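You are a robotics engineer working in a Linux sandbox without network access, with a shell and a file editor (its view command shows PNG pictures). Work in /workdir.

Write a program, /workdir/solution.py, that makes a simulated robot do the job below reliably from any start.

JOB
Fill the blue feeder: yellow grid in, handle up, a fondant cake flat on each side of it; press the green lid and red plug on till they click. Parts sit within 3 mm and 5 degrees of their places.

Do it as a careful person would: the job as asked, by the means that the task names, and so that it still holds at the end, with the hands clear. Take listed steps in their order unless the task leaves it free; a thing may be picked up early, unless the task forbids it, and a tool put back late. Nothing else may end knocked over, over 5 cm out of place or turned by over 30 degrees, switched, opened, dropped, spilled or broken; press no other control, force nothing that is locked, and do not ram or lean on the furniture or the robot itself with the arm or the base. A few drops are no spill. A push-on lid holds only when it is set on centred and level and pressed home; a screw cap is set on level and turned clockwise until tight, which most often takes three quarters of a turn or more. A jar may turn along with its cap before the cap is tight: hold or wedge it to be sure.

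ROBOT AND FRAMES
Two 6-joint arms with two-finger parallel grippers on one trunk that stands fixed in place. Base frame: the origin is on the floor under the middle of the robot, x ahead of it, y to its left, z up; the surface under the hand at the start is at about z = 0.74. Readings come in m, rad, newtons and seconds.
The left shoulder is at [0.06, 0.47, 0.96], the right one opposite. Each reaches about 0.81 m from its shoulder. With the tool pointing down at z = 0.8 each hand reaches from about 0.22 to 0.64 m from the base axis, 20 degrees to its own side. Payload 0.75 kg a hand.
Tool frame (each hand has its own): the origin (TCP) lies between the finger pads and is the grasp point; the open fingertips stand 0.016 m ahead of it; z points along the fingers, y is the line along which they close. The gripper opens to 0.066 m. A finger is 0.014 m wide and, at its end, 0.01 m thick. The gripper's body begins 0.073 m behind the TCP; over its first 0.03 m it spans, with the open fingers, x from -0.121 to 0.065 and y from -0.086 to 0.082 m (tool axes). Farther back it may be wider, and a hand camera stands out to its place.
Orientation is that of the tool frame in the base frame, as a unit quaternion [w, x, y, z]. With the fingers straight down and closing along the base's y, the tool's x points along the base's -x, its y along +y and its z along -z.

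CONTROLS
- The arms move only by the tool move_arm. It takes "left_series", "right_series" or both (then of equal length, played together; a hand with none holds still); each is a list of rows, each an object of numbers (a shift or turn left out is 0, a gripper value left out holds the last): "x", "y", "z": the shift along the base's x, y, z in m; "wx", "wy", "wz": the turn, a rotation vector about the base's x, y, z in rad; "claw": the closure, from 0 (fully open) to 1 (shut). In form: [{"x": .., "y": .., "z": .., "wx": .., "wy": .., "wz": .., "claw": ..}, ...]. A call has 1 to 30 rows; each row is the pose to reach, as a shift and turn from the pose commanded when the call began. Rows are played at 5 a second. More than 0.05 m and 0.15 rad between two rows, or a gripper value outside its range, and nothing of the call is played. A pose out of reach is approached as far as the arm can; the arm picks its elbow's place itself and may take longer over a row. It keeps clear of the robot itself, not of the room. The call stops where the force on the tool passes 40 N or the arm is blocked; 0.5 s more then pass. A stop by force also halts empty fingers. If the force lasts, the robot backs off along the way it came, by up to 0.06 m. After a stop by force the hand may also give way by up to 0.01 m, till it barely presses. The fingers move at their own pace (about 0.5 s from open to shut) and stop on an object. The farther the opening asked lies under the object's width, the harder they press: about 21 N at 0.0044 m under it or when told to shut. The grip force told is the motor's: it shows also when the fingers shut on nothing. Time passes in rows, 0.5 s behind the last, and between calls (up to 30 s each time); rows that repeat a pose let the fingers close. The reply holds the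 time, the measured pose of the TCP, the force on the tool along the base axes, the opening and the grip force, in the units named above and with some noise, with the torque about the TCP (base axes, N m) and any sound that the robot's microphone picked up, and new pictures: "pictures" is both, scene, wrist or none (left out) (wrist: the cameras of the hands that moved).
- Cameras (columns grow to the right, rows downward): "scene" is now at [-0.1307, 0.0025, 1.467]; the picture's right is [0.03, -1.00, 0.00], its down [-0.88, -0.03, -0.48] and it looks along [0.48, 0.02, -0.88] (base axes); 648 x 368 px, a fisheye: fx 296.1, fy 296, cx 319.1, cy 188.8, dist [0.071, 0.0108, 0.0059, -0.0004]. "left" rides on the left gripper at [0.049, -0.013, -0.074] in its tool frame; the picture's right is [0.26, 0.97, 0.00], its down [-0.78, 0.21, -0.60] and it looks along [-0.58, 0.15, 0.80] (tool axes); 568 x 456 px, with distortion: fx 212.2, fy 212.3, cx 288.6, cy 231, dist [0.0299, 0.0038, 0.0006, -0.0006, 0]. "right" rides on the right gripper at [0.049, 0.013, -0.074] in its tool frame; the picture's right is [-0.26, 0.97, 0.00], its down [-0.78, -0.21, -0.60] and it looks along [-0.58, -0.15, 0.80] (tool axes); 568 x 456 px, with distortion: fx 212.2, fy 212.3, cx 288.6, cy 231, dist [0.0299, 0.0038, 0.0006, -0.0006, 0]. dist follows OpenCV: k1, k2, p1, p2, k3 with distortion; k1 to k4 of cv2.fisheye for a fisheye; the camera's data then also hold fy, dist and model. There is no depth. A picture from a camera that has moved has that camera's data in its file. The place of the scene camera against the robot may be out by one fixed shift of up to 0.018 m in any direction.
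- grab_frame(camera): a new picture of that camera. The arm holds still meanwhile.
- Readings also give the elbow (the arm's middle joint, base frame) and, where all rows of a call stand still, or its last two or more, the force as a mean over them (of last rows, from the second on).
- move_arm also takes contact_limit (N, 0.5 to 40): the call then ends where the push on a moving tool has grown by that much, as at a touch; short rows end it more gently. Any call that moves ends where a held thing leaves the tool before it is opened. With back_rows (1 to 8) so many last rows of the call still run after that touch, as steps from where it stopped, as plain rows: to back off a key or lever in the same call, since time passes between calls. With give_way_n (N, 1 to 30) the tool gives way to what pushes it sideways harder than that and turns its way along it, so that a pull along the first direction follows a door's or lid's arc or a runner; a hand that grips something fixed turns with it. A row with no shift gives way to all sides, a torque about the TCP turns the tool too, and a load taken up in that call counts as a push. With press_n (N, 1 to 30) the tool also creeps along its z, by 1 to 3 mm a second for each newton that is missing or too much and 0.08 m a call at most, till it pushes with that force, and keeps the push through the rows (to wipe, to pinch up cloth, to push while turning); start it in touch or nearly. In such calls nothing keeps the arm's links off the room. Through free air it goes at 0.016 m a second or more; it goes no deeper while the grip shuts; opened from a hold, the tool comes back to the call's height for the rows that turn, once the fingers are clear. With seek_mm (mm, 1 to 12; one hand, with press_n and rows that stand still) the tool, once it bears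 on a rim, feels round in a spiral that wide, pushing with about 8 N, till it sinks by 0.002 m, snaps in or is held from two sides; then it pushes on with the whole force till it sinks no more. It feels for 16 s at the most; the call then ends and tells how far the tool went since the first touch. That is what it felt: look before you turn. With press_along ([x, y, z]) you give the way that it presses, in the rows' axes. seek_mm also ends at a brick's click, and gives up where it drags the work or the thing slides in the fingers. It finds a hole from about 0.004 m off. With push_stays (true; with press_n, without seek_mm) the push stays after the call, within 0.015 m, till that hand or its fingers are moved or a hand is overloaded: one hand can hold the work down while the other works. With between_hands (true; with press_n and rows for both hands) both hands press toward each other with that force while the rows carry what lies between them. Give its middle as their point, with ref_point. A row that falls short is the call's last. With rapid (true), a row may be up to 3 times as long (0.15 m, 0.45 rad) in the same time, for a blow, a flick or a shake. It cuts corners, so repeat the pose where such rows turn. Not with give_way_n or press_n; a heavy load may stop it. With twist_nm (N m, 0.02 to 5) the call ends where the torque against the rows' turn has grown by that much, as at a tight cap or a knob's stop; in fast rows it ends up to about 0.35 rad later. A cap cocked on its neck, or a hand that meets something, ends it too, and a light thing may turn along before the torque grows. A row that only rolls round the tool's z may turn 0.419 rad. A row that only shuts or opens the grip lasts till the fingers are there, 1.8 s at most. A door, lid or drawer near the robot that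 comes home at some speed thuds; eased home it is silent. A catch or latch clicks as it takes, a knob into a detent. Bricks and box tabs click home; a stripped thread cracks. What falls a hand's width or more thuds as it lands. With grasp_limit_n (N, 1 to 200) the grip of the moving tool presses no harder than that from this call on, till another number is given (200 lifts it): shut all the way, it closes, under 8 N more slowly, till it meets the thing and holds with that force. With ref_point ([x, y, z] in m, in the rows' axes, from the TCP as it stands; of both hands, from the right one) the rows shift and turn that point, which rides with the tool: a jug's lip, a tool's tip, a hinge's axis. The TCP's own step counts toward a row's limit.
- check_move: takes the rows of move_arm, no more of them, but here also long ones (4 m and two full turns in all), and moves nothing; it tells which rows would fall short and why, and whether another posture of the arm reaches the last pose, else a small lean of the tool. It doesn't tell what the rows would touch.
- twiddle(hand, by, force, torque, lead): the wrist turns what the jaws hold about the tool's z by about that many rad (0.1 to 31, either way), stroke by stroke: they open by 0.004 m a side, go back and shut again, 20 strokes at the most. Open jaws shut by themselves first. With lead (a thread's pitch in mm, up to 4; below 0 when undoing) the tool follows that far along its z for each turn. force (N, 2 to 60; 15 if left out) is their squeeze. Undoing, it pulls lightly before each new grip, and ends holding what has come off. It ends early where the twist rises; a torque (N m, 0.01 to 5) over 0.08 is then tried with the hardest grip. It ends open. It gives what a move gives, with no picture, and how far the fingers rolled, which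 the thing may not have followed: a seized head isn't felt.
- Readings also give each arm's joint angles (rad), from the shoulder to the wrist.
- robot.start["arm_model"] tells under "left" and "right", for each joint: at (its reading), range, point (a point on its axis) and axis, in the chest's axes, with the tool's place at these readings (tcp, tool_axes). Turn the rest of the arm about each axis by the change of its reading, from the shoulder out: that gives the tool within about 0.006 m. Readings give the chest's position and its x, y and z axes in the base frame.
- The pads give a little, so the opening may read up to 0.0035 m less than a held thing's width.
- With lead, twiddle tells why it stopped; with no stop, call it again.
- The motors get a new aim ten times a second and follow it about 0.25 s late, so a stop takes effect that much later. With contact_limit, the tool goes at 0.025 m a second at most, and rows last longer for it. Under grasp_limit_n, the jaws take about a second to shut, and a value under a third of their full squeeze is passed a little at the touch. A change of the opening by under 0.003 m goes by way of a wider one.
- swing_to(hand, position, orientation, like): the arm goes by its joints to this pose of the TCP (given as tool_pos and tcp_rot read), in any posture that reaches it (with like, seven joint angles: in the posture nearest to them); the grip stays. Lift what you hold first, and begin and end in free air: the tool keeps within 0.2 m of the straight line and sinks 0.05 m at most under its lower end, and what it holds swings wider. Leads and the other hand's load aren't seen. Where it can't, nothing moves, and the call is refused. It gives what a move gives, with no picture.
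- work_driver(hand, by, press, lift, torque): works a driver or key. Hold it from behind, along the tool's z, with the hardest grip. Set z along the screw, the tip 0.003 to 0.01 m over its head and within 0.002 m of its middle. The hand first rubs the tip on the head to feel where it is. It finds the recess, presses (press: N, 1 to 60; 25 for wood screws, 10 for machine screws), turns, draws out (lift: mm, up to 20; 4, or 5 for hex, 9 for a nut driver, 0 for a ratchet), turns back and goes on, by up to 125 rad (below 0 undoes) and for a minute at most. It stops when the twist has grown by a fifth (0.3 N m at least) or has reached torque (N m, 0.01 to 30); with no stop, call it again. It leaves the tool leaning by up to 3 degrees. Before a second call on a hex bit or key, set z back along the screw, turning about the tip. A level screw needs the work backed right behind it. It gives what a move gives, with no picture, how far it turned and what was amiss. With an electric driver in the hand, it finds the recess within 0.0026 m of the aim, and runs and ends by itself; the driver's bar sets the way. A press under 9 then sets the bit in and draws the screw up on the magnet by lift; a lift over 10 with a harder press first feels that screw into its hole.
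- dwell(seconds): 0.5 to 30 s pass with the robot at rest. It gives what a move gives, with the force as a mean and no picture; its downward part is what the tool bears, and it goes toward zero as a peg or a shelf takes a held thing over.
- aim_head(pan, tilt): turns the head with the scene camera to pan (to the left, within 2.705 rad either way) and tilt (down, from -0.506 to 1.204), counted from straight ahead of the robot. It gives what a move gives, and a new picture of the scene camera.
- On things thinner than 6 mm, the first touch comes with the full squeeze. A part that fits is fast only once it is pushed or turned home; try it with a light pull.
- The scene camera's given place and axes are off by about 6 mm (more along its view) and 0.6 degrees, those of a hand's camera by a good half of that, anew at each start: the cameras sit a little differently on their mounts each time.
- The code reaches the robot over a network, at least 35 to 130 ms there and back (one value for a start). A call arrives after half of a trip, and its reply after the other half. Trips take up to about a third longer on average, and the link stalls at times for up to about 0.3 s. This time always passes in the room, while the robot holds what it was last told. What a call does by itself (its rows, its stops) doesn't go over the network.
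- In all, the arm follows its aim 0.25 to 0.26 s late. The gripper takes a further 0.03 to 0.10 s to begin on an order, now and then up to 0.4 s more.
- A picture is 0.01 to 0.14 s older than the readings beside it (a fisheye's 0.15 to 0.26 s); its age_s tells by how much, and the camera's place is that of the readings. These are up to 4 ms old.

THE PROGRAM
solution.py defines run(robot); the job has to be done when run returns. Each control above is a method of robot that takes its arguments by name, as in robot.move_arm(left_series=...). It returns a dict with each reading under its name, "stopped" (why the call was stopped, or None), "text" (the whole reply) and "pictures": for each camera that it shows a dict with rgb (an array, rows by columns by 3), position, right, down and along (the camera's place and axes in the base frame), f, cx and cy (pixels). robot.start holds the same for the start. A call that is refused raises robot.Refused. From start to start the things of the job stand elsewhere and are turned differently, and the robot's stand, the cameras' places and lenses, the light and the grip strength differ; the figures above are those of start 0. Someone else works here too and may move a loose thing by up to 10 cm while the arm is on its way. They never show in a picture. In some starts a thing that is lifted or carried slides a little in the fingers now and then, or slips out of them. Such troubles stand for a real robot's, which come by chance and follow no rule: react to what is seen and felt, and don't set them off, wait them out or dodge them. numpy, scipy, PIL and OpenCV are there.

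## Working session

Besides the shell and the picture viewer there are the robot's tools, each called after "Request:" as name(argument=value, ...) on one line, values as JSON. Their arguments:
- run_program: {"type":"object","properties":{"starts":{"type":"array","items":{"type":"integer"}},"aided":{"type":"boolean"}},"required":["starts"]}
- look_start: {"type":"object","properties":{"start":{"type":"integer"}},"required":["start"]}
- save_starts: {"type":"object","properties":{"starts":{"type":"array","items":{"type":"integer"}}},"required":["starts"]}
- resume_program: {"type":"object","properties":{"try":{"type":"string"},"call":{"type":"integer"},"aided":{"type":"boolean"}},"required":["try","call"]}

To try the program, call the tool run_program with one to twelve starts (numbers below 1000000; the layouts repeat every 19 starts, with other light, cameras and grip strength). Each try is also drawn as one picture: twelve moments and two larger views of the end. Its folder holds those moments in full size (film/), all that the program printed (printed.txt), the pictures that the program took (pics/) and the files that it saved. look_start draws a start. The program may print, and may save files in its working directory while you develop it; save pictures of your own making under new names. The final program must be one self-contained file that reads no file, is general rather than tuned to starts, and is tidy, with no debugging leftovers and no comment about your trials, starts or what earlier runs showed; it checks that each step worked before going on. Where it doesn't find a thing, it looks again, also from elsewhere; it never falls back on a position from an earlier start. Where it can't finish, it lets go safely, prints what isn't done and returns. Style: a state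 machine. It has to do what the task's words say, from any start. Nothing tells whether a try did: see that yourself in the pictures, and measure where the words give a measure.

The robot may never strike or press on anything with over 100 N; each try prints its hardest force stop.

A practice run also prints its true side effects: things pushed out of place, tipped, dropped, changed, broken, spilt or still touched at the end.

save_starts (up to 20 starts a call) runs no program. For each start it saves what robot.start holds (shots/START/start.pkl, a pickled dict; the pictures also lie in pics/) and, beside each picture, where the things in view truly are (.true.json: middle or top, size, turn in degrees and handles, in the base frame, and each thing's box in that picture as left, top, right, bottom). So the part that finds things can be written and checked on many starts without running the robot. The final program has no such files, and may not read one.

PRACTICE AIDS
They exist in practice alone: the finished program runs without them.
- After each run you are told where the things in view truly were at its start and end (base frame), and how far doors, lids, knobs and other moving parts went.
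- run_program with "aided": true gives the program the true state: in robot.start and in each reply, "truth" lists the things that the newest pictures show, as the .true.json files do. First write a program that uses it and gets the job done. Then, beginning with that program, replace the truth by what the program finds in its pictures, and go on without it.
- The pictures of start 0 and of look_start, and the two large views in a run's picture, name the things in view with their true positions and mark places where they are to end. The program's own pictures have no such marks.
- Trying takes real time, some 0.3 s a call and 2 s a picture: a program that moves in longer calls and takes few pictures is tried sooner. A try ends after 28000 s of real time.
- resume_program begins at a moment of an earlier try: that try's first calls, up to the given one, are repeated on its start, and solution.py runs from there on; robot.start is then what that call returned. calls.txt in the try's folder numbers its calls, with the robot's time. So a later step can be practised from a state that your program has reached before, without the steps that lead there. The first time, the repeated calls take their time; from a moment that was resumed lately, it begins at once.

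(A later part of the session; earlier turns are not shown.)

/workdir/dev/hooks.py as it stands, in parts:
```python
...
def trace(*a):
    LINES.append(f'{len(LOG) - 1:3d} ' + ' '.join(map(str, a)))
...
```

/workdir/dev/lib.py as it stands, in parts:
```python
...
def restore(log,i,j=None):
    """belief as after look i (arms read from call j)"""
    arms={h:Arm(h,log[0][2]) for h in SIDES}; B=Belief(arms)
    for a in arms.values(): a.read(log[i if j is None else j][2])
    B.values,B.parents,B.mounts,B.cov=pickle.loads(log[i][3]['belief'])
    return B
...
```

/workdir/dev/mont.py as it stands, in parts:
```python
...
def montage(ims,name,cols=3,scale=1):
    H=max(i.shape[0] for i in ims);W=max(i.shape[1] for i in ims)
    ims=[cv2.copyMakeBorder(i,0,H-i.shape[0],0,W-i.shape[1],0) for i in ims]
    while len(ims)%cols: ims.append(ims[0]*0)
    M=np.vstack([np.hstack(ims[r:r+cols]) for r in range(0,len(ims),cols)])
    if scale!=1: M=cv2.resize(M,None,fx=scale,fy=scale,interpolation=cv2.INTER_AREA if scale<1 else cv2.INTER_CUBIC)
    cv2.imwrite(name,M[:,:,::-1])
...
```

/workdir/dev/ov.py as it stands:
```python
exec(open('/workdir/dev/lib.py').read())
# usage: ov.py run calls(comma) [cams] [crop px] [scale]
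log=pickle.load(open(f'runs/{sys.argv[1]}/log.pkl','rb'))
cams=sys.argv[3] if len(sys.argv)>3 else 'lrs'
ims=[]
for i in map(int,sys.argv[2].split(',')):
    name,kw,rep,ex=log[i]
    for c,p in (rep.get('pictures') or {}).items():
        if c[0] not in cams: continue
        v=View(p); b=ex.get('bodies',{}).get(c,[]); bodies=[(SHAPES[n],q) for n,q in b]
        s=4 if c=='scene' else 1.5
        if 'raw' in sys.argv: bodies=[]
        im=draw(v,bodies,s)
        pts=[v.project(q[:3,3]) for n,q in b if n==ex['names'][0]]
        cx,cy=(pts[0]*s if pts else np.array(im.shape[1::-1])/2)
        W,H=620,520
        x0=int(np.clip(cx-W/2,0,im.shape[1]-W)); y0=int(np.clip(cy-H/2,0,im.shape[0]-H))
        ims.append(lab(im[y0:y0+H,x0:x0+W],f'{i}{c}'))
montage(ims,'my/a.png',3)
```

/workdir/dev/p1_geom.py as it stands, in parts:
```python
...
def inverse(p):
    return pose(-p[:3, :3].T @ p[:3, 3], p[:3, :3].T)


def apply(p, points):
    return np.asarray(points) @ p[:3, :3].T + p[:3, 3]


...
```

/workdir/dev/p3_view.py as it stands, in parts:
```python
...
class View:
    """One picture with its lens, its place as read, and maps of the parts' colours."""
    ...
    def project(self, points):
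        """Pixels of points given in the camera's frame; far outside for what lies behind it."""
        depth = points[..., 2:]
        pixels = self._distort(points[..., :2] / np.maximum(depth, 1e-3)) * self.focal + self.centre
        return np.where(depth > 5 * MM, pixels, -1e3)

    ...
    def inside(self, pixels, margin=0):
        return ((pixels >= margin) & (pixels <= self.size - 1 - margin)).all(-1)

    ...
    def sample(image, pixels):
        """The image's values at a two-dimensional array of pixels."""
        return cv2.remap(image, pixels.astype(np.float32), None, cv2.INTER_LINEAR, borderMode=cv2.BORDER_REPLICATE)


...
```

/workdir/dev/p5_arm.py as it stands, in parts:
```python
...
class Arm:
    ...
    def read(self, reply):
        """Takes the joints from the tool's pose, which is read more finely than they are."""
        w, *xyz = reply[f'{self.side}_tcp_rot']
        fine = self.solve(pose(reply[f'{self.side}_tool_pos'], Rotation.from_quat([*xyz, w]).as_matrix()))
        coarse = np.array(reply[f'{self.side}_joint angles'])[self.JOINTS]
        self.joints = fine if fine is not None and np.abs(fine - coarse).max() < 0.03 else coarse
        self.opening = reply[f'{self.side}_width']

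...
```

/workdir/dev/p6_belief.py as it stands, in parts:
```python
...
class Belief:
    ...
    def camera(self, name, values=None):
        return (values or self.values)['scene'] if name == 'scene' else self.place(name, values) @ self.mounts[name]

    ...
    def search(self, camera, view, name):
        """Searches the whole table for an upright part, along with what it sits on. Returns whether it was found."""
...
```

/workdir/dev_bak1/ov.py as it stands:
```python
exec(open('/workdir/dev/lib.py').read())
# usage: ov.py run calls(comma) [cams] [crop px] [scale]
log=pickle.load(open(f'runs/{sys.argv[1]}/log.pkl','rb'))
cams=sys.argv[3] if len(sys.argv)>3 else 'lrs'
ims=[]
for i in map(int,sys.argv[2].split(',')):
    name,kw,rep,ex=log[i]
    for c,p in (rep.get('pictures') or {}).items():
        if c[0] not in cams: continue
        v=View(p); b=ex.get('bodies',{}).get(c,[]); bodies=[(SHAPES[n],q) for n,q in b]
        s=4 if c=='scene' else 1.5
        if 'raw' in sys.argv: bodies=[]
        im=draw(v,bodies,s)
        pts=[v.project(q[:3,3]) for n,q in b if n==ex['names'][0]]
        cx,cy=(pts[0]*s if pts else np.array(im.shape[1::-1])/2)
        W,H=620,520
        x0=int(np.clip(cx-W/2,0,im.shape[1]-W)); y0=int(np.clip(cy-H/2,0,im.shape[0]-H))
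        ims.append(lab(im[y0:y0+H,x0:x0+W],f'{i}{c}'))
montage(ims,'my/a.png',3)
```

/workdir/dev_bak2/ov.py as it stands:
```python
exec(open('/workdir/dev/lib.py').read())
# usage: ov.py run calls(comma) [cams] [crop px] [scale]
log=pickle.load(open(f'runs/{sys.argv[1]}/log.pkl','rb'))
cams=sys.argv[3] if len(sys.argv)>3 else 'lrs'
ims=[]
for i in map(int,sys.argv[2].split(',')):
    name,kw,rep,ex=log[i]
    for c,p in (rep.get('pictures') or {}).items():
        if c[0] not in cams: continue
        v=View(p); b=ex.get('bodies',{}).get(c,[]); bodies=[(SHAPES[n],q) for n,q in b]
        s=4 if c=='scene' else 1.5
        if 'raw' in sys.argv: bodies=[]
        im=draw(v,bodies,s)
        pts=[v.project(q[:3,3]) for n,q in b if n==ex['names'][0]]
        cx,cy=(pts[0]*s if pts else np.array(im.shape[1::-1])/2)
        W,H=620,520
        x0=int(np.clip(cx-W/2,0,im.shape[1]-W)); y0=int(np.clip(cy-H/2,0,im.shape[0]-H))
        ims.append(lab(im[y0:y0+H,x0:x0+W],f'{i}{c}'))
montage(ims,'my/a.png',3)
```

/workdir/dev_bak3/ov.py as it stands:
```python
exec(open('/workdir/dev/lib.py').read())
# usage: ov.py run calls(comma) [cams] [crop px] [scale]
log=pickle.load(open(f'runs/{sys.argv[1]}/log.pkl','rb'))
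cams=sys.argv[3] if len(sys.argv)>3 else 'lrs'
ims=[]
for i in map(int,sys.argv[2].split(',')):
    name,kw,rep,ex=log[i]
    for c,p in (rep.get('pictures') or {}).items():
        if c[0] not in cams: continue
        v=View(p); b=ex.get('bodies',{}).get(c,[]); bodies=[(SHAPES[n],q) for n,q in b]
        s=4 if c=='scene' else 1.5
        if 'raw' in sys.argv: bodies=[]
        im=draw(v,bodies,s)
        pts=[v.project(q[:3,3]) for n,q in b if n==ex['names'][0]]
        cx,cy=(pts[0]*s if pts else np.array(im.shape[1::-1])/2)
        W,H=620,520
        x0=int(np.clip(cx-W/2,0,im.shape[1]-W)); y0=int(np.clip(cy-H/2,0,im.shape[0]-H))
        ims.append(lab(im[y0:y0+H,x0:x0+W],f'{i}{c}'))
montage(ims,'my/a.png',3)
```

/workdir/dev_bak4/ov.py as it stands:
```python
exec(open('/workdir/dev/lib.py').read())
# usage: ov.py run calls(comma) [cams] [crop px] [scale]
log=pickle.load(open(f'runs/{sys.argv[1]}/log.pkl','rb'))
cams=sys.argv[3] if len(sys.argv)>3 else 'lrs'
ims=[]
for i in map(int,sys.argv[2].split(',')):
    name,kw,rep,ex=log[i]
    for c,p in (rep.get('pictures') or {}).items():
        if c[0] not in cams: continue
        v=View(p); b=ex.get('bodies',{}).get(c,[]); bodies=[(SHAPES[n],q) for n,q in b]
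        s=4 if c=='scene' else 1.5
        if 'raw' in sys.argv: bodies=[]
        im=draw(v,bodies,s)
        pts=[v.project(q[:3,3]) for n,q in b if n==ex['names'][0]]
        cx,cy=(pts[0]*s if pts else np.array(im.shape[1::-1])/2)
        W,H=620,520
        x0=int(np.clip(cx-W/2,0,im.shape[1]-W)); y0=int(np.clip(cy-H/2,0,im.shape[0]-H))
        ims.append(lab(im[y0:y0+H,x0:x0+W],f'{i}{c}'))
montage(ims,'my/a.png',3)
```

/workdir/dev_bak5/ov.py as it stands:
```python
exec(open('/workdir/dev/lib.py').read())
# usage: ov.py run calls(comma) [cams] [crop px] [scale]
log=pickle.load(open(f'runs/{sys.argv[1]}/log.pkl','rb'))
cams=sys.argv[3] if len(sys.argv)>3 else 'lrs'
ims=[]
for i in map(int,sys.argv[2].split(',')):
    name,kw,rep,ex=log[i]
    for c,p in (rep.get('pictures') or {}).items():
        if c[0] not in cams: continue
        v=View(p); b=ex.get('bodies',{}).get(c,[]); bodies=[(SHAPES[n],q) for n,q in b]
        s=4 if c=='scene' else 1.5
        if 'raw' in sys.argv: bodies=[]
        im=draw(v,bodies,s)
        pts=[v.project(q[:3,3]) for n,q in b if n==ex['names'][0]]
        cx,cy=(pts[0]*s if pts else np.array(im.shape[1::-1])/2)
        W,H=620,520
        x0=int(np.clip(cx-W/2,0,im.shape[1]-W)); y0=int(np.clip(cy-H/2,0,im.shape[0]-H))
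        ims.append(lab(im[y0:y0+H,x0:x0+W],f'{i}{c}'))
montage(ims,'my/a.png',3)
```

```bash
cd /workdir; python3 dev/ov.py 029_start86 24,26 lrs; cp my/a.png my/b.png; python3 dev/ov.py 029_start86 24,26 lrs raw
```

```text
(no output)
```

View /workdir/my/b.png

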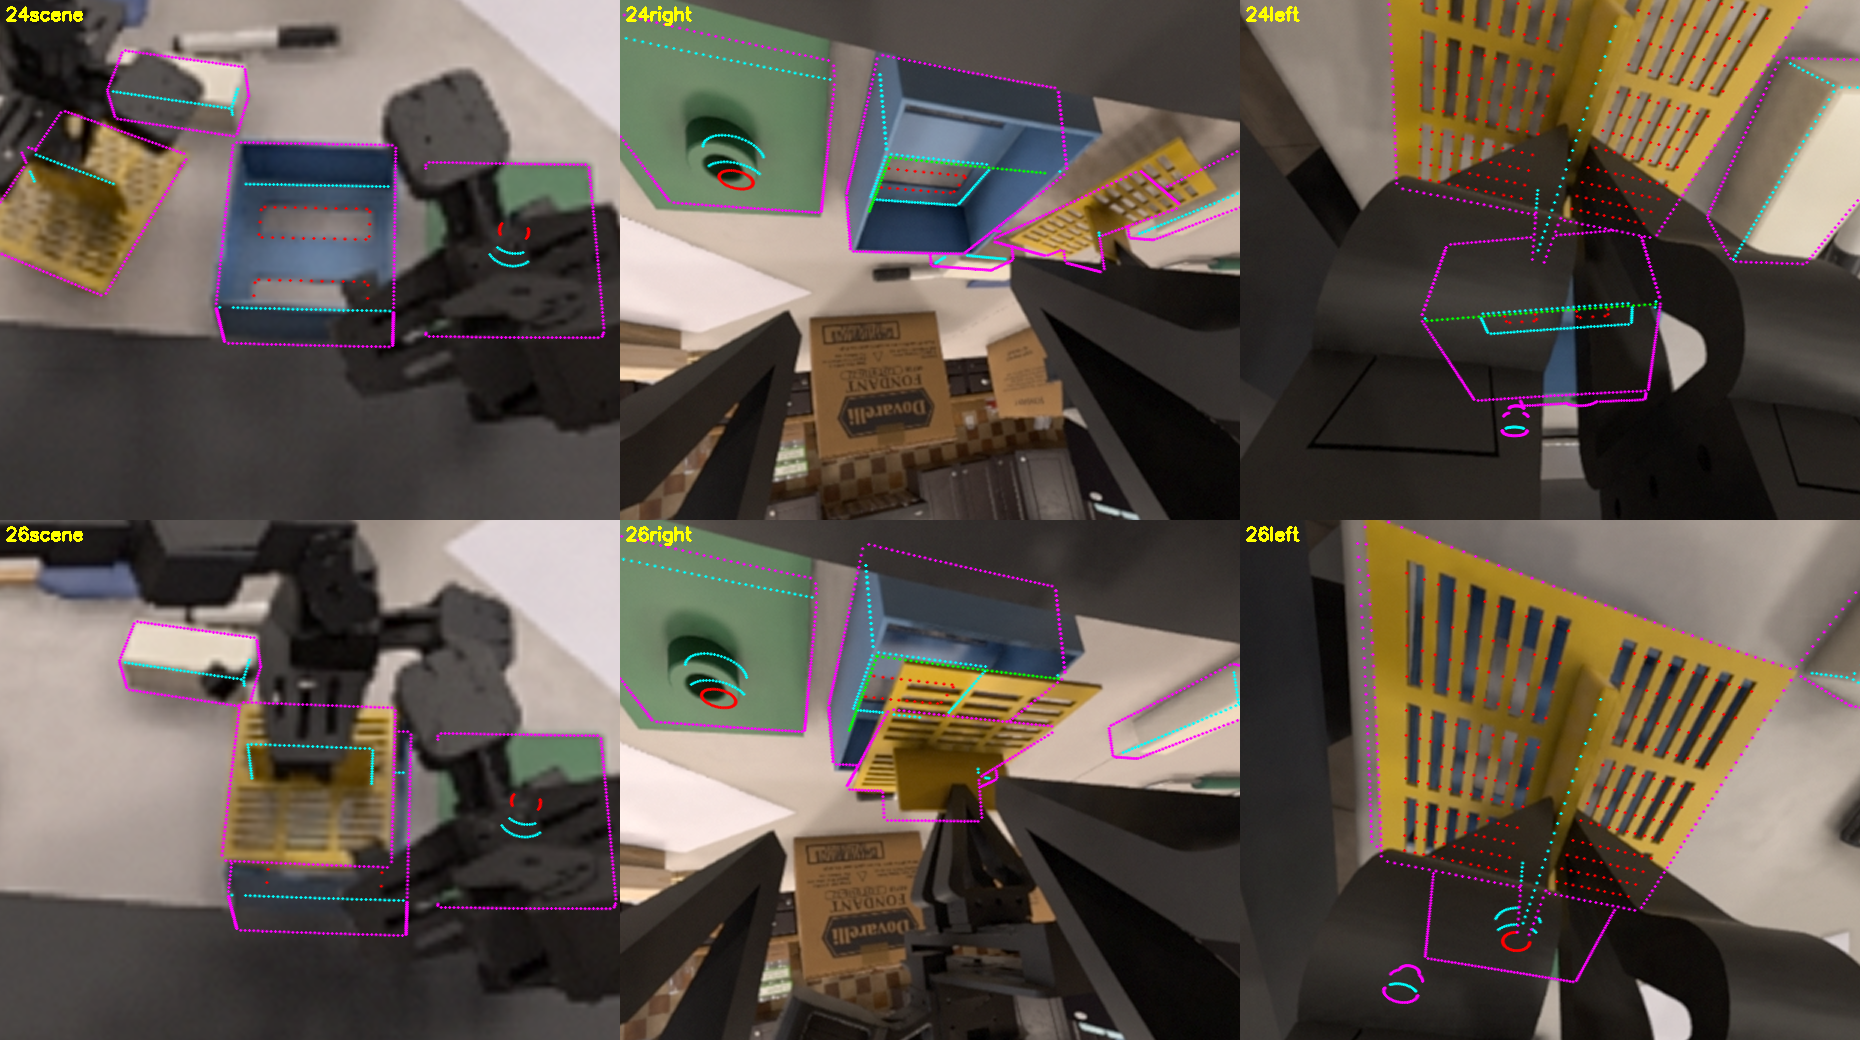

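View /workdir/my/a.png

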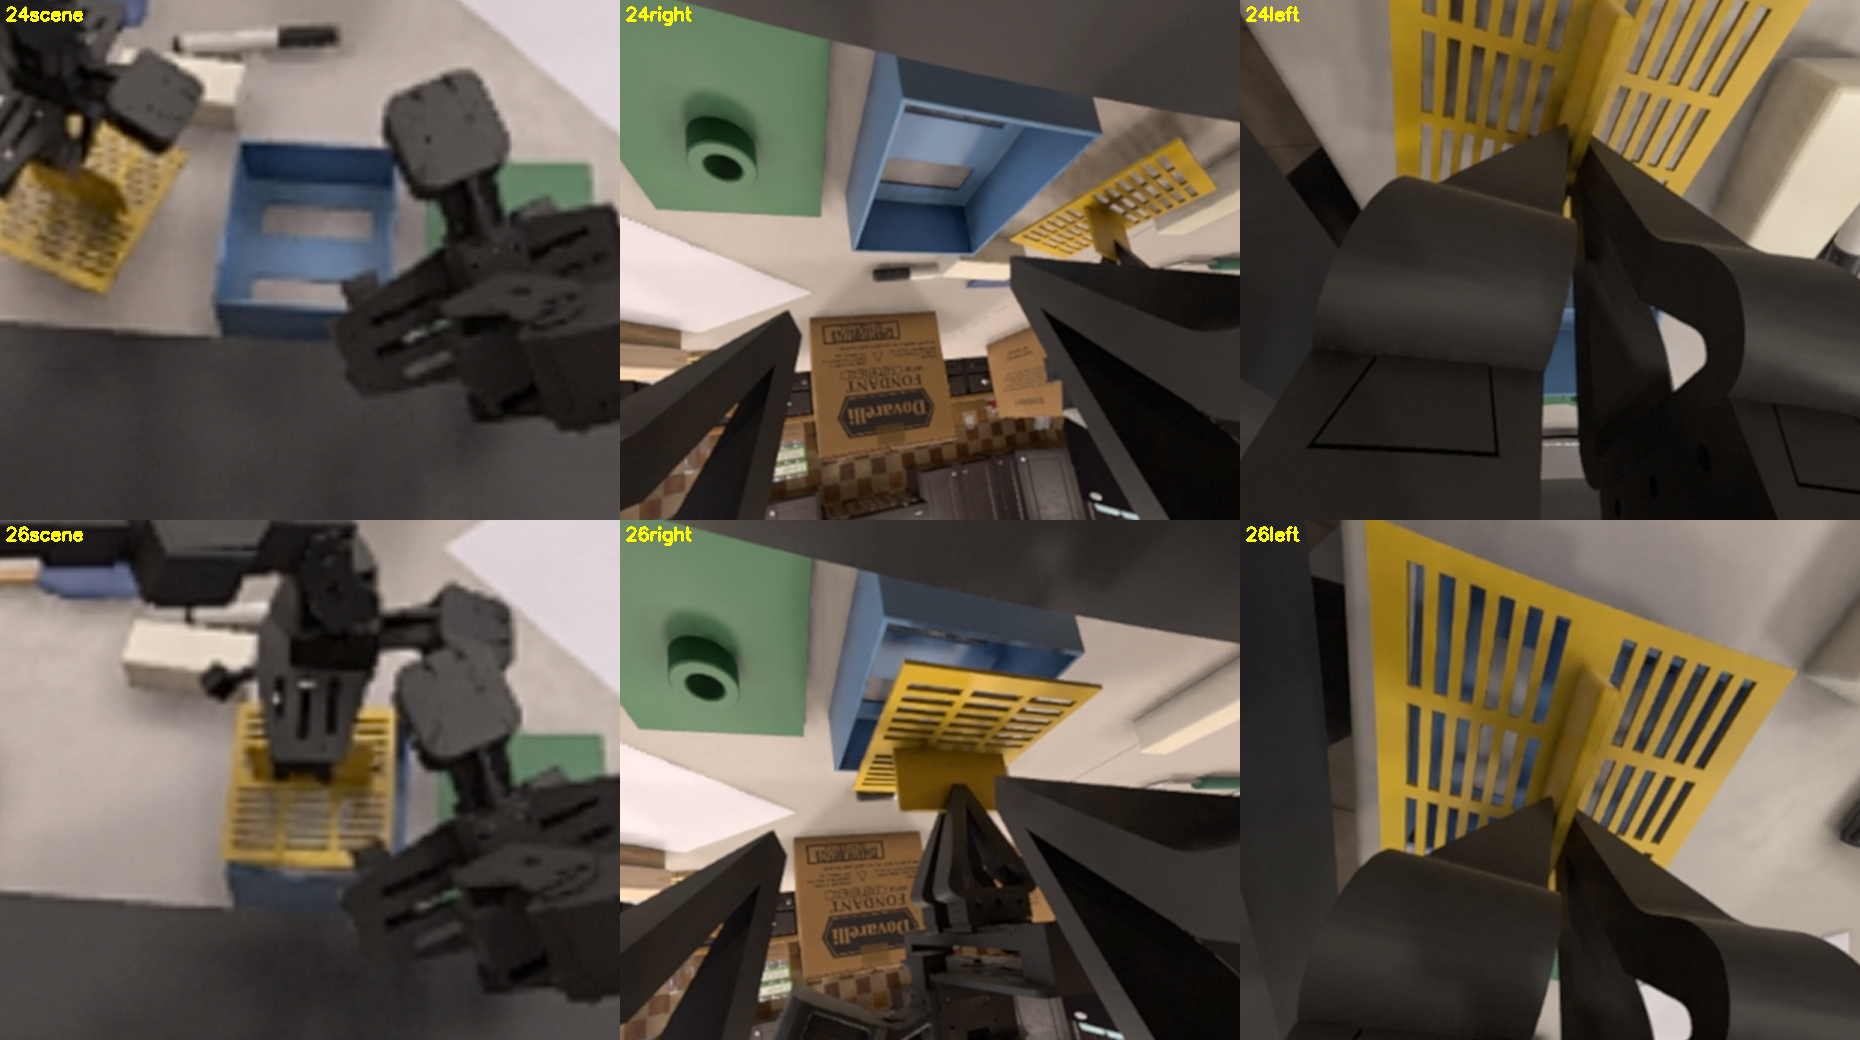

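```bash
cd /workdir; cat dev/rp.py; echo ------; cat dev/t19.py; echo -----; cat dev/t20.py; ls -la runs/029_*/ | head -40
```

```text
exec(open('/workdir/dev/lib.py').read())
# replays the looks of the stretches in which a part is held over its host; prints estimate minus truth in the host's axes
NOTES=[]
def note(camera,name,s,surprise): NOTES.append(f'{camera[0]}{camera[-1]*(camera[-1]==chr(33))}:{name[:4]} ' + (f'{s.support:.2f}/{s.edges}/{surprise:.0f}' if s else '-'))
exec(os.environ.get('PATCH','')) if (os:=__import__('os')) else 0
E={}
for run in [a for a in sys.argv[1:] if a[0]!='-']:
  log=pickle.load(open(f'runs/{run}/log.pkl','rb')); B=None; last=None
  for i,(name,kw,rep,ex) in enumerate(log):
    if B is not None:
        for side,arm in B.arms.items():
            q=arm.joints; arm.read(rep); B.doubt_arm(side,DRIFT*np.sqrt(np.abs(arm.joints-q).max()))
            if kw.get(side+'_series') and not kw.get('pictures'): stirred.add(side)
    if 'belief' not in ex: continue
    names=ex['names']; parents=pickle.loads(ex['belief'])[1]
    if B is not None and len(names)==2 and parents[names[0]] in SIDES and B.parents[names[0]] in SIDES:
        part,host=names; side=parents[part]
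        B.loosen('scene',variances(.1,.01))
        for s in SIDES: B.doubt_arm(s,BACKLASH*(1 if s in stirred else .15))
        if part not in CAKES and (inverse(B.place(host))@B.place(part))[2,3]<{GRID:.05,LID:.053,PLUG:.027}[part]:
            B.loosen(B.root(host),variances((1.5,1.5,0),(0,0,1))); B.loosen(part,variances(.5,1))
        stirred=set(); t0=time.time()
        B.observe({c:View(rep['pictures'][c],whites.get(c)) for c in (other(side),'scene',side) if c in rep['pictures']},names)
        T=rep.get('truth') or []
        hs=[t for t in T if TN.get(t['name'])==host]; ps=[t for t in T if TN.get(t['name'],'-') in part]
        def rel(P): 
            return (inverse(P[host])@P[part]@pose(UP*{GRID:.0225,LID:.014,PLUG:.0115}.get(part,.019)))[:3,3]
        new=rel({n:B.place(n) for n in names}); old=rel(ex['places']); txt=''
        if hs and ps:
            h=hs[0]; mine=yaw_of(B.place(host)); yaw=mine+wrapped(h['yaw']*DEG-mine,np.pi)*(host==FEEDER)
            tr=min((turn(-UP*yaw)@(np.array(p['centre'])-h['centre']) for p in ps),key=lambda o:np.hypot(*(o-new)[:2]))
            E.setdefault(part[-4:],[]).append(np.r_[(new-tr)[:2],(old-tr)[:2]]*1e3); txt=f'new {E[part[-4:]][-1][:2]} old {E[part[-4:]][-1][2:]}'
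        if '-v' in sys.argv: print(i,txt,'  '.join(NOTES),'%.1fs'%(time.time()-t0))
        NOTES.clear()
    else:
        B=restore(log,i); B.lost=ex['lost']; stirred=set()
        whites={c:View(p).white for c,p in log[0][2]['pictures'].items()}
for k,e in E.items(): e=np.array(e); print(k,len(e),'rms new/old',np.sqrt((e**2).mean(0)),'mean',e.mean(0),'max',np.abs(e).max(0))
------
import glob,re,collections,numpy as np
S=collections.defaultdict(list)
for f in sorted(glob.glob('runs/02[2-9]*/trace.txt')+glob.glob('runs/0[3-9]*/trace.txt')):
    state=None
    for l in open(f):
        m=re.search(r'== (\S+) (.*)',l)
        if m: state=m.group(1); part=m.group(2).strip()
        if ' see ' in l and state in('approach','reach','grasp'):
            v=[float(x) for x in re.findall(r':\w+ ?\s(\d\.\d\d)/',l)]
            if v: S[part[-4:],state].append((max(v),f.split('/')[1],l.split()[0]))
for k,v in S.items():
    v.sort(); print(k,len(v),np.percentile([a[0] for a in v],[0,2,5,10,25,50]).round(2),v[:9])
-----
exec(open('/workdir/dev/lib.py').read())
# displaced parts: how often is the look wrong?  args: TOL FAINT runs...
def note(*a): pass
TOL,FAINT=float(sys.argv[1]),float(sys.argv[2]); rng=np.random.default_rng(0); R={}; SUP={}
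for run in sys.argv[3:]:
    log=pickle.load(open(f'runs/{run}/log.pkl','rb')); whites={c:View(p).white for c,p in log[0][2]['pictures'].items()}
    for i,(n,kw,rep,ex) in enumerate(log):
        if len(ex.get('names',()))!=1 or len(ex['bodies'])!=1 or 'scene' in ex['bodies']: continue
        part=ex['names'][0]; cam=list(ex['bodies'])[0]; B=restore(log,i); B.lost=set(ex['lost'])
        if part in B.lost or part==FEEDER: continue
        v=View(rep['pictures'][cam],whites[cam]); names,bodies=B.bodies(cam)
        s=track(v,bodies,names.index(part),variances(1,1)); SUP.setdefault(part[-4:],[]).append(s.support if s else 0)
        if B.parents[part] is not None or lean_of(B.place(part))>.1: continue
        true=B.relative(cam,part)[0]; saved=B._saved()
        for k in range(2):
            B._restore(saved); d=rng.uniform(.015,.1); a=rng.uniform(0,2*np.pi) if k else yaw_of(B.place(part))+np.pi*rng.integers(2)+rng.normal()*.03
            B.values[part]=nudged(B.values[part],np.r_[d*np.cos(a),d*np.sin(a),0,0,0,rng.normal()*.2*k]); B.doubt_arm(cam,BACKLASH)
            un=B.observe({cam:v},[part]); e=difference(B.relative(cam,part)[0],true)
            r='unseen' if un else 'right' if np.linalg.norm(e[:3])<.005 else 'WRONG'
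            R.setdefault((part[-4:],'any' if k else 'along'),collections.Counter())[r]+=1
for k in sorted(R): print(k,dict(R[k]))
for k in SUP: print(k,len(SUP[k]),np.percentile(SUP[k],[0,5,25,50]))
runs/029_start85/:
total 99444
drwxr-xr-x  4 agent agent      4096 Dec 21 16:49 .
drwxr-xr-x 68 agent agent      4096 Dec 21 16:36 ..
-rw-r--r--  1 agent agent      5465 Jan  1  1970 calls.txt
drwxr-xr-x  2 agent agent      4096 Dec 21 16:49 film
-rw-r--r--  1 agent agent   1374852 Jan  1  1970 film.png
-rw-r--r--  1 agent agent 100298569 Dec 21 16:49 log.pkl
drwxr-xr-x  2 agent agent     12288 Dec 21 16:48 pics
-rw-r--r--  1 agent agent       459 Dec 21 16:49 printed.txt
-rw-r--r--  1 agent agent    105989 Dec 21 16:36 solution.py
-rw-r--r--  1 agent agent     11855 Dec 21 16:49 trace.txt

runs/029_start86/:
total 128176
drwxr-xr-x  4 agent agent      4096 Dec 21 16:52 .
drwxr-xr-x 68 agent agent      4096 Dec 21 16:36 ..
-rw-r--r--  1 agent agent      7203 Jan  1  1970 calls.txt
drwxr-xr-x  2 agent agent      4096 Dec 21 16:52 film
-rw-r--r--  1 agent agent   1441265 Jan  1  1970 film.png
-rw-r--r--  1 agent agent 129647581 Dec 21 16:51 log.pkl
drwxr-xr-x  2 agent agent     12288 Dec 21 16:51 pics
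-rw-r--r--  1 agent agent       770 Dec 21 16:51 printed.txt
-rw-r--r--  1 agent agent    105989 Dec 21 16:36 solution.py
-rw-r--r--  1 agent agent     15997 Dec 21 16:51 trace.txt

runs/029_start87/:
total 98540
drwxr-xr-x  4 agent agent     4096 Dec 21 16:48 .
drwxr-xr-x 68 agent agent     4096 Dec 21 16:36 ..
-rw-r--r--  1 agent agent     4986 Jan  1  1970 calls.txt
drwxr-xr-x  2 agent agent     4096 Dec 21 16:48 film
-rw-r--r--  1 agent agent  1394627 Jan  1  1970 film.png
-rw-r--r--  1 agent agent 99347522 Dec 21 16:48 log.pkl
drwxr-xr-x  2 agent agent    12288 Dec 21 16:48 pics
-rw-r--r--  1 agent agent      459 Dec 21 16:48 printed.txt
-rw-r--r--  1 agent agent   105989 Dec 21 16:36 solution.py
-rw-r--r--  1 agent agent    11700 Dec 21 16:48 trace.txt
```

```bash
cd /workdir; cat > dev/t21.py <<'E'
exec(open('/workdir/dev/lib.py').read())
# where is the platform's edge?  rays along the boundary between table and platform
for run in ('029_start85','029_start86','029_start87'):
    log=pickle.load(open(f'runs/{run}/log.pkl','rb')); rows=[]
    for i,(n,kw,rep,ex) in enumerate(log):
        if 'belief' not in ex: continue
        B=restore(log,i)
        for c,p in rep['pictures'].items():
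            if c not in ex['bodies']: continue
            v=View(p); cam=B.camera(c); eye=cam[:3,3]
            if eye[2]<.86: continue
            # sweep x of a line at z=.82 and find the strongest dark->bright step
            xs=np.arange(.12,.26,.0005); ys=np.linspace(-.2,.2,41)+np.clip(eye[1],-.1,.1)
            P=np.stack([*np.meshgrid(xs,ys),np.full((41,len(xs)),.82)],-1); px=v.project(apply(inverse(cam),P))
            ok=v.inside(px,3).all(1)
            if ok.sum()<12: continue
            L=v.sample(v.light,px)[ok]; g=np.median(L[:,6:]-L[:,:-6],0); k=g.argmax()
            if g[k]>.3: rows.append((i,c,eye[0],eye[2],xs[k+3],g[k]))
    A=np.array([[1,-(x-ex)/(0.82-ez)] for i,c,ex,ez,x,g in rows]); b=np.array([x for i,c,ex,ez,x,g in rows])
    print(run,len(rows),np.linalg.lstsq(A,b,rcond=None)[0]*1e3)
    for r in rows[::3]: print('  ',r[0],r[1],np.array(r[2:])*1e3)
E
python3 dev/t21.py
```

```text
Traceback (most recent call last):
  File "/workdir/dev/t21.py", line 20, in <module>
    print(run,len(rows),np.linalg.lstsq(A,b,rcond=None)[0]*1e3)
                        ~~~~~~~~~~~~~~~^^^^^^^^^^^^^^^^
numpy.linalg.LinAlgError: 1-dimensional array given. Array must be two-dimensional
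```

```bash
cd /workdir; sed -i 's/^    A=np.array/    if not rows: print(run,"none"); continue\n    A=np.array/' dev/t21.py; python3 dev/t21.py; python3 - <<'E'
exec(open('/workdir/dev/lib.py').read())
ims=[]
for run in ('029_start85','029_start86','029_start87'):
    log=pickle.load(open(f'runs/{run}/log.pkl','rb'))
    for i in (0,3,4):
        p=(log[i][2].get('pictures') or {}).get('scene')
        if p is None: continue
        v=View(p); im=p['rgb'].copy()
        P=np.c_[np.full(60,.185),np.linspace(-.5,.5,60),np.full(60,.835)]
        for q in v.project(apply(inverse(v.read_pose),P)): cv2.circle(im,tuple(np.round(q).astype(int)),1,(255,0,255),-1)
        ims.append(lab(im,f'{run} {i}'))
montage(ims,'my/a.png',2)
E
```

```text
029_start85 none
029_start86 23 [224.06 -15.03]
   7 left [322.19 910.05 248.   392.01]
   144 right [ 75.94 913.12 189.5  352.14]
   150 right [ 76.16 910.22 235.5  552.3 ]
   169 right [ 78.05 910.03 184.5  579.36]
   200 right [ 79.13 909.8  185.   819.33]
   297 right [306.25 908.8  238.   555.3 ]
   310 right [304.   968.35 224.   564.7 ]
   337 right [321.61 932.13 240.   420.4 ]
029_start87 16 [ 310.75 -163.53]
   83 scene [-120.33 1480.79  225.    309.53]
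   118 scene [-123.74 1476.88  224.    316.6 ]
   161 scene [-125.2  1474.93  224.    306.63]
   198 scene [-124.52 1473.32  223.    309.4 ]
   224 scene [-123.57 1473.47  223.5   321.23]
   242 scene [-122.23 1474.16  224.5   326.04]
```

View /workdir/my/a.png

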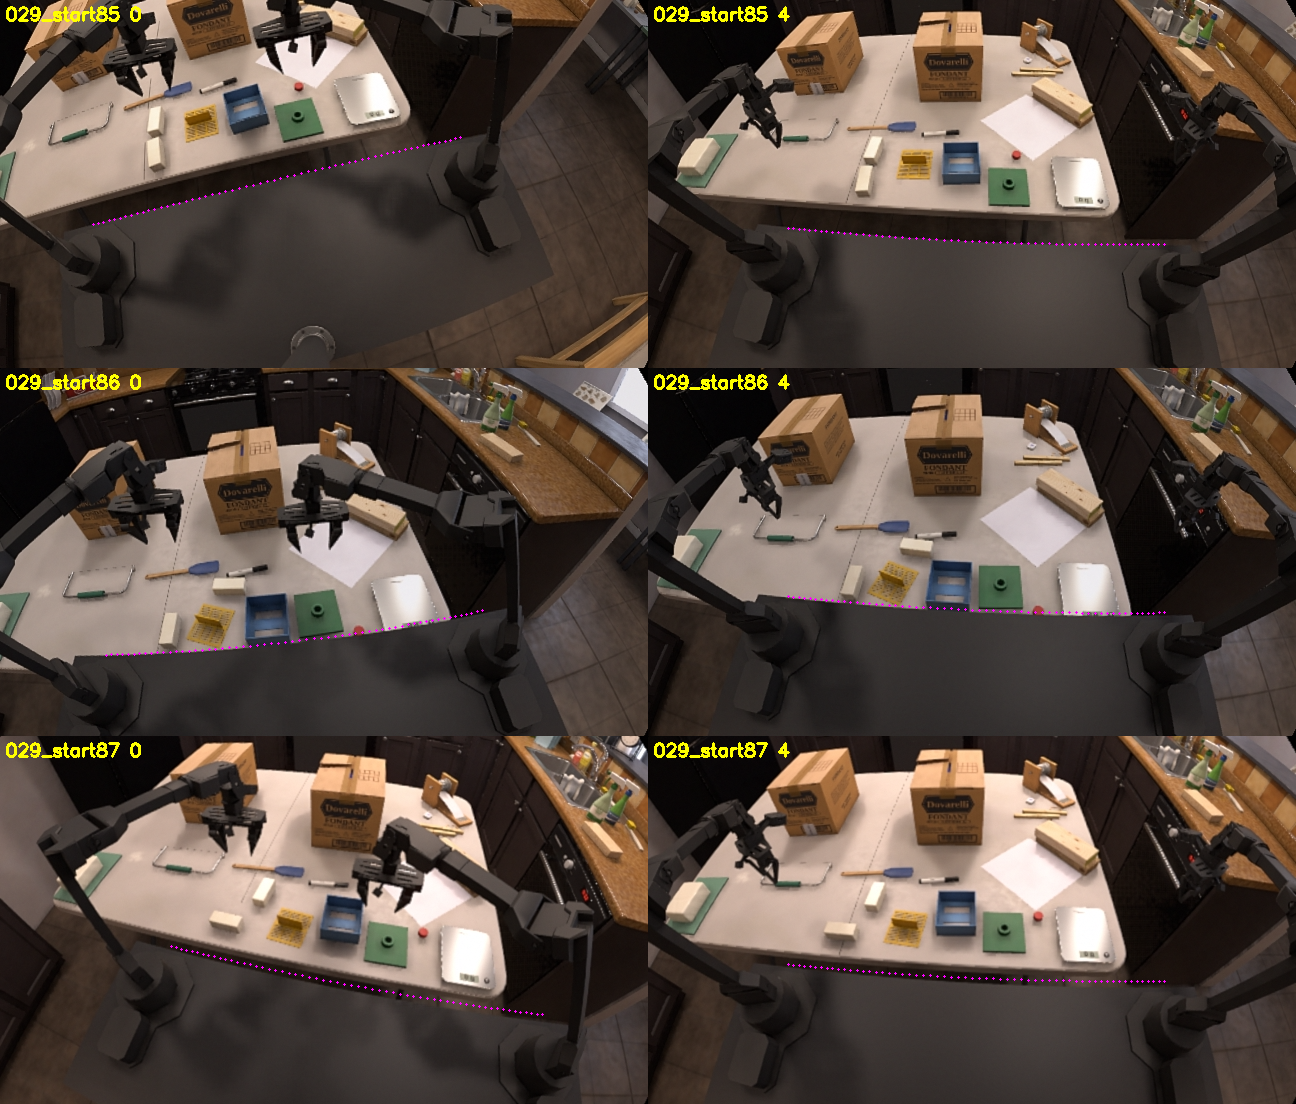

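```bash
cd /workdir; cat > dev/t22.py <<'E'
import glob,re,collections,numpy as np,sys
S=collections.defaultdict(list); W=[]
for f in sorted(glob.glob('runs/*/trace.txt')):
    if int(f.split('/')[1][:3])<int(sys.argv[1]): continue
    state=side=part=None
    for l in open(f):
        m=re.search(r'== (\S+) (.*)',l)
        if m: state=m.group(1); part=m.group(2).strip()[-4:]
        m=re.search(r'plan .*? (left|right) ',l)
        if m: side=m.group(1)[0]
        if ' see ' in l and state in('carry','align','lower','lower_cake','check','mend','tamp'):
            seen=set()
            for c,t,n,s,e,u in re.findall(r'([lrs])(!?):(\w+) ?\s(-?\d\.\d\d)/(\d+)/(-?\d+)',l):
                role='scene' if c=='s' else 'holder' if c==side else 'observer'; n={'firs':'cake','seco':'cake'}.get(n,n)
                if (c,n) not in seen: S[part,'check' if state in('check','mend','tamp') else 'held',role,n].append((float(s),int(e),int(u))); seen.add((c,n))
                if int(u)>30 and float(s)<.7: W.append((f.split('/')[1],l.split()[0],state,part,role,n,s,e,u))
for k in sorted(S):
    v=np.array(S[k]); a=v[v[:,2]>=0]
    print(k,len(v),'sup',np.percentile(v[:,0],[5,10,25,50]).round(2),'edges',np.median(v[:,1]),'acc %.2f'%(len(a)/len(v)),'surp>30 %.2f'%((a[:,2]>30).mean() if len(a) else 0))
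print(len(W))
for w in W: print(*w)
E
python3 dev/t22.py 22
```

```text
('cake', 'check', 'holder', 'cake') 83 sup [0.75 0.82 0.86 0.91] edges 80.0 acc 1.00 surp>30 0.04
('cake', 'check', 'holder', 'feed') 106 sup [0.65 0.7  0.79 0.87] edges 174.5 acc 1.00 surp>30 0.02
('cake', 'check', 'observer', 'cake') 83 sup [0.67 0.7  0.85 0.88] edges 64.0 acc 1.00 surp>30 0.00
('cake', 'check', 'observer', 'feed') 106 sup [0.64 0.84 0.91 0.94] edges 261.0 acc 0.99 surp>30 0.01
('cake', 'check', 'scene', 'cake') 83 sup [0.71 0.75 0.82 0.85] edges 47.0 acc 0.95 surp>30 0.00
('cake', 'check', 'scene', 'feed') 106 sup [0.67 0.69 0.76 0.83] edges 145.0 acc 1.00 surp>30 0.01
('cake', 'held', 'holder', 'cake') 177 sup [0.61 0.64 0.69 0.76] edges 66.0 acc 0.99 surp>30 0.01
('cake', 'held', 'holder', 'feed') 219 sup [0.6  0.67 0.75 0.86] edges 108.0 acc 0.91 surp>30 0.01
('cake', 'held', 'observer', 'cake') 177 sup [0.46 0.54 0.72 0.79] edges 80.0 acc 0.92 surp>30 0.00
('cake', 'held', 'observer', 'feed') 249 sup [0.84 0.87 0.91 0.95] edges 232.0 acc 0.98 surp>30 0.00
('cake', 'held', 'scene', 'cake') 177 sup [0.32 0.42 0.61 0.74] edges 53.0 acc 0.75 surp>30 0.00
('cake', 'held', 'scene', 'feed') 249 sup [0.69 0.71 0.78 0.87] edges 131.0 acc 0.99 surp>30 0.00
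('grid', 'check', 'holder', 'feed') 31 sup [0.77 0.77 0.82 0.87] edges 204.0 acc 1.00 surp>30 0.00
('grid', 'check', 'holder', 'grid') 31 sup [0.82 0.84 0.9  0.92] edges 334.0 acc 1.00 surp>30 0.00
('grid', 'check', 'observer', 'feed') 31 sup [0.76 0.83 0.92 0.95] edges 297.0 acc 1.00 surp>30 0.03
('grid', 'check', 'observer', 'grid') 31 sup [0.62 0.68 0.86 0.91] edges 90.0 acc 0.87 surp>30 0.00
('grid', 'check', 'scene', 'feed') 31 sup [0.78 0.8  0.87 0.89] edges 150.0 acc 1.00 surp>30 0.03
('grid', 'check', 'scene', 'grid') 31 sup [0.18 0.31 0.36 0.55] edges 43.0 acc 0.48 surp>30 0.00
('grid', 'held', 'holder', 'feed') 138 sup [0.42 0.65 0.77 0.87] edges 69.5 acc 0.87 surp>30 0.01
('grid', 'held', 'holder', 'grid') 135 sup [0.74 0.83 0.9  0.94] edges 281.0 acc 0.98 surp>30 0.02
('grid', 'held', 'observer', 'feed') 172 sup [0.56 0.73 0.87 0.92] edges 279.0 acc 0.97 surp>30 0.02
('grid', 'held', 'observer', 'grid') 135 sup [0.3  0.61 0.78 0.88] edges 117.0 acc 0.92 surp>30 0.00
('grid', 'held', 'scene', 'feed') 172 sup [0.82 0.85 0.88 0.91] edges 111.0 acc 0.98 surp>30 0.01
('grid', 'held', 'scene', 'grid') 135 sup [0.22 0.35 0.5  0.63] edges 71.0 acc 0.64 surp>30 0.00
('lid', 'check', 'holder', 'feed') 2 sup [0. 0. 0. 0.] edges 0.0 acc 0.00 surp>30 0.00
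('lid', 'check', 'holder', 'lid') 39 sup [0.74 0.83 0.86 0.89] edges 188.0 acc 1.00 surp>30 0.00
('lid', 'check', 'observer', 'feed') 41 sup [0.82 0.89 0.9  0.93] edges 85.0 acc 0.85 surp>30 0.00
('lid', 'check', 'observer', 'lid') 39 sup [0.76 0.81 0.85 0.93] edges 297.0 acc 1.00 surp>30 0.00
('lid', 'check', 'scene', 'feed') 41 sup [0.82 0.86 0.89 0.91] edges 60.0 acc 0.95 surp>30 0.00
('lid', 'check', 'scene', 'lid') 39 sup [0.7  0.75 0.8  0.88] edges 149.0 acc 1.00 surp>30 0.00
('lid', 'held', 'holder', 'feed') 77 sup [0.46 0.63 0.72 0.83] edges 35.0 acc 0.77 surp>30 0.03
('lid', 'held', 'holder', 'lid') 143 sup [0.62 0.65 0.73 0.79] edges 146.0 acc 1.00 surp>30 0.03
('lid', 'held', 'observer', 'feed') 194 sup [0.72 0.77 0.87 0.91] edges 148.0 acc 0.98 surp>30 0.07
('lid', 'held', 'observer', 'lid') 143 sup [0.66 0.72 0.78 0.85] edges 237.0 acc 0.99 surp>30 0.01
('lid', 'held', 'scene', 'feed') 194 sup [0.75 0.8  0.86 0.9 ] edges 93.0 acc 0.97 surp>30 0.00
('lid', 'held', 'scene', 'lid') 143 sup [0.69 0.74 0.8  0.86] edges 116.0 acc 1.00 surp>30 0.00
('plug', 'check', 'holder', 'lid') 52 sup [0.87 0.91 0.95 0.95] edges 140.5 acc 0.96 surp>30 0.00
('plug', 'check', 'holder', 'plug') 43 sup [0.83 0.83 0.85 0.87] edges 54.0 acc 1.00 surp>30 0.00
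('plug', 'check', 'observer', 'lid') 49 sup [0.29 0.76 0.92 0.95] edges 225.0 acc 0.94 surp>30 0.00
('plug', 'check', 'observer', 'plug') 39 sup [0.77 0.81 0.85 0.87] edges 53.0 acc 1.00 surp>30 0.00
('plug', 'check', 'scene', 'lid') 52 sup [0.74 0.79 0.85 0.91] edges 139.5 acc 1.00 surp>30 0.00
('plug', 'check', 'scene', 'plug') 43 sup [0.29 0.39 0.68 0.79] edges 42.0 acc 0.84 surp>30 0.00
('plug', 'held', 'holder', 'lid') 137 sup [0.42 0.69 0.78 0.85] edges 127.0 acc 0.91 surp>30 0.00
('plug', 'held', 'holder', 'plug') 111 sup [0.65 0.69 0.74 0.79] edges 60.0 acc 1.00 surp>30 0.03
('plug', 'held', 'observer', 'lid') 160 sup [0.8  0.85 0.92 0.95] edges 270.0 acc 1.00 surp>30 0.00
('plug', 'held', 'observer', 'plug') 111 sup [0.62 0.65 0.75 0.81] edges 55.0 acc 0.98 surp>30 0.00
('plug', 'held', 'scene', 'lid') 160 sup [0.72 0.77 0.84 0.89] edges 141.5 acc 1.00 surp>30 0.00
('plug', 'held', 'scene', 'plug') 111 sup [0. 0. 0. 0.] edges 0.0 acc 0.12 surp>30 0.00
11
023_start66 105 carry lid holder lid 0.66 150 79
023_start66 126 align lid holder lid 0.62 122 38
023_start66 137 align lid holder lid 0.64 133 554
024_start68 71 carry cake holder cake 0.60 56 37
029_start86 24 carry grid observer feed 0.58 235 65
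029_start86 26 carry grid observer feed 0.55 137 197
029_start86 55 lower grid holder feed 0.64 128 62
029_start86 95 check grid observer feed 0.65 162 50
029_start86 150 mend cake observer feed 0.64 119 129
029_start86 184 check cake holder cake 0.56 45 113
029_start86 218 carry cake observer feed 0.63 91 37
```

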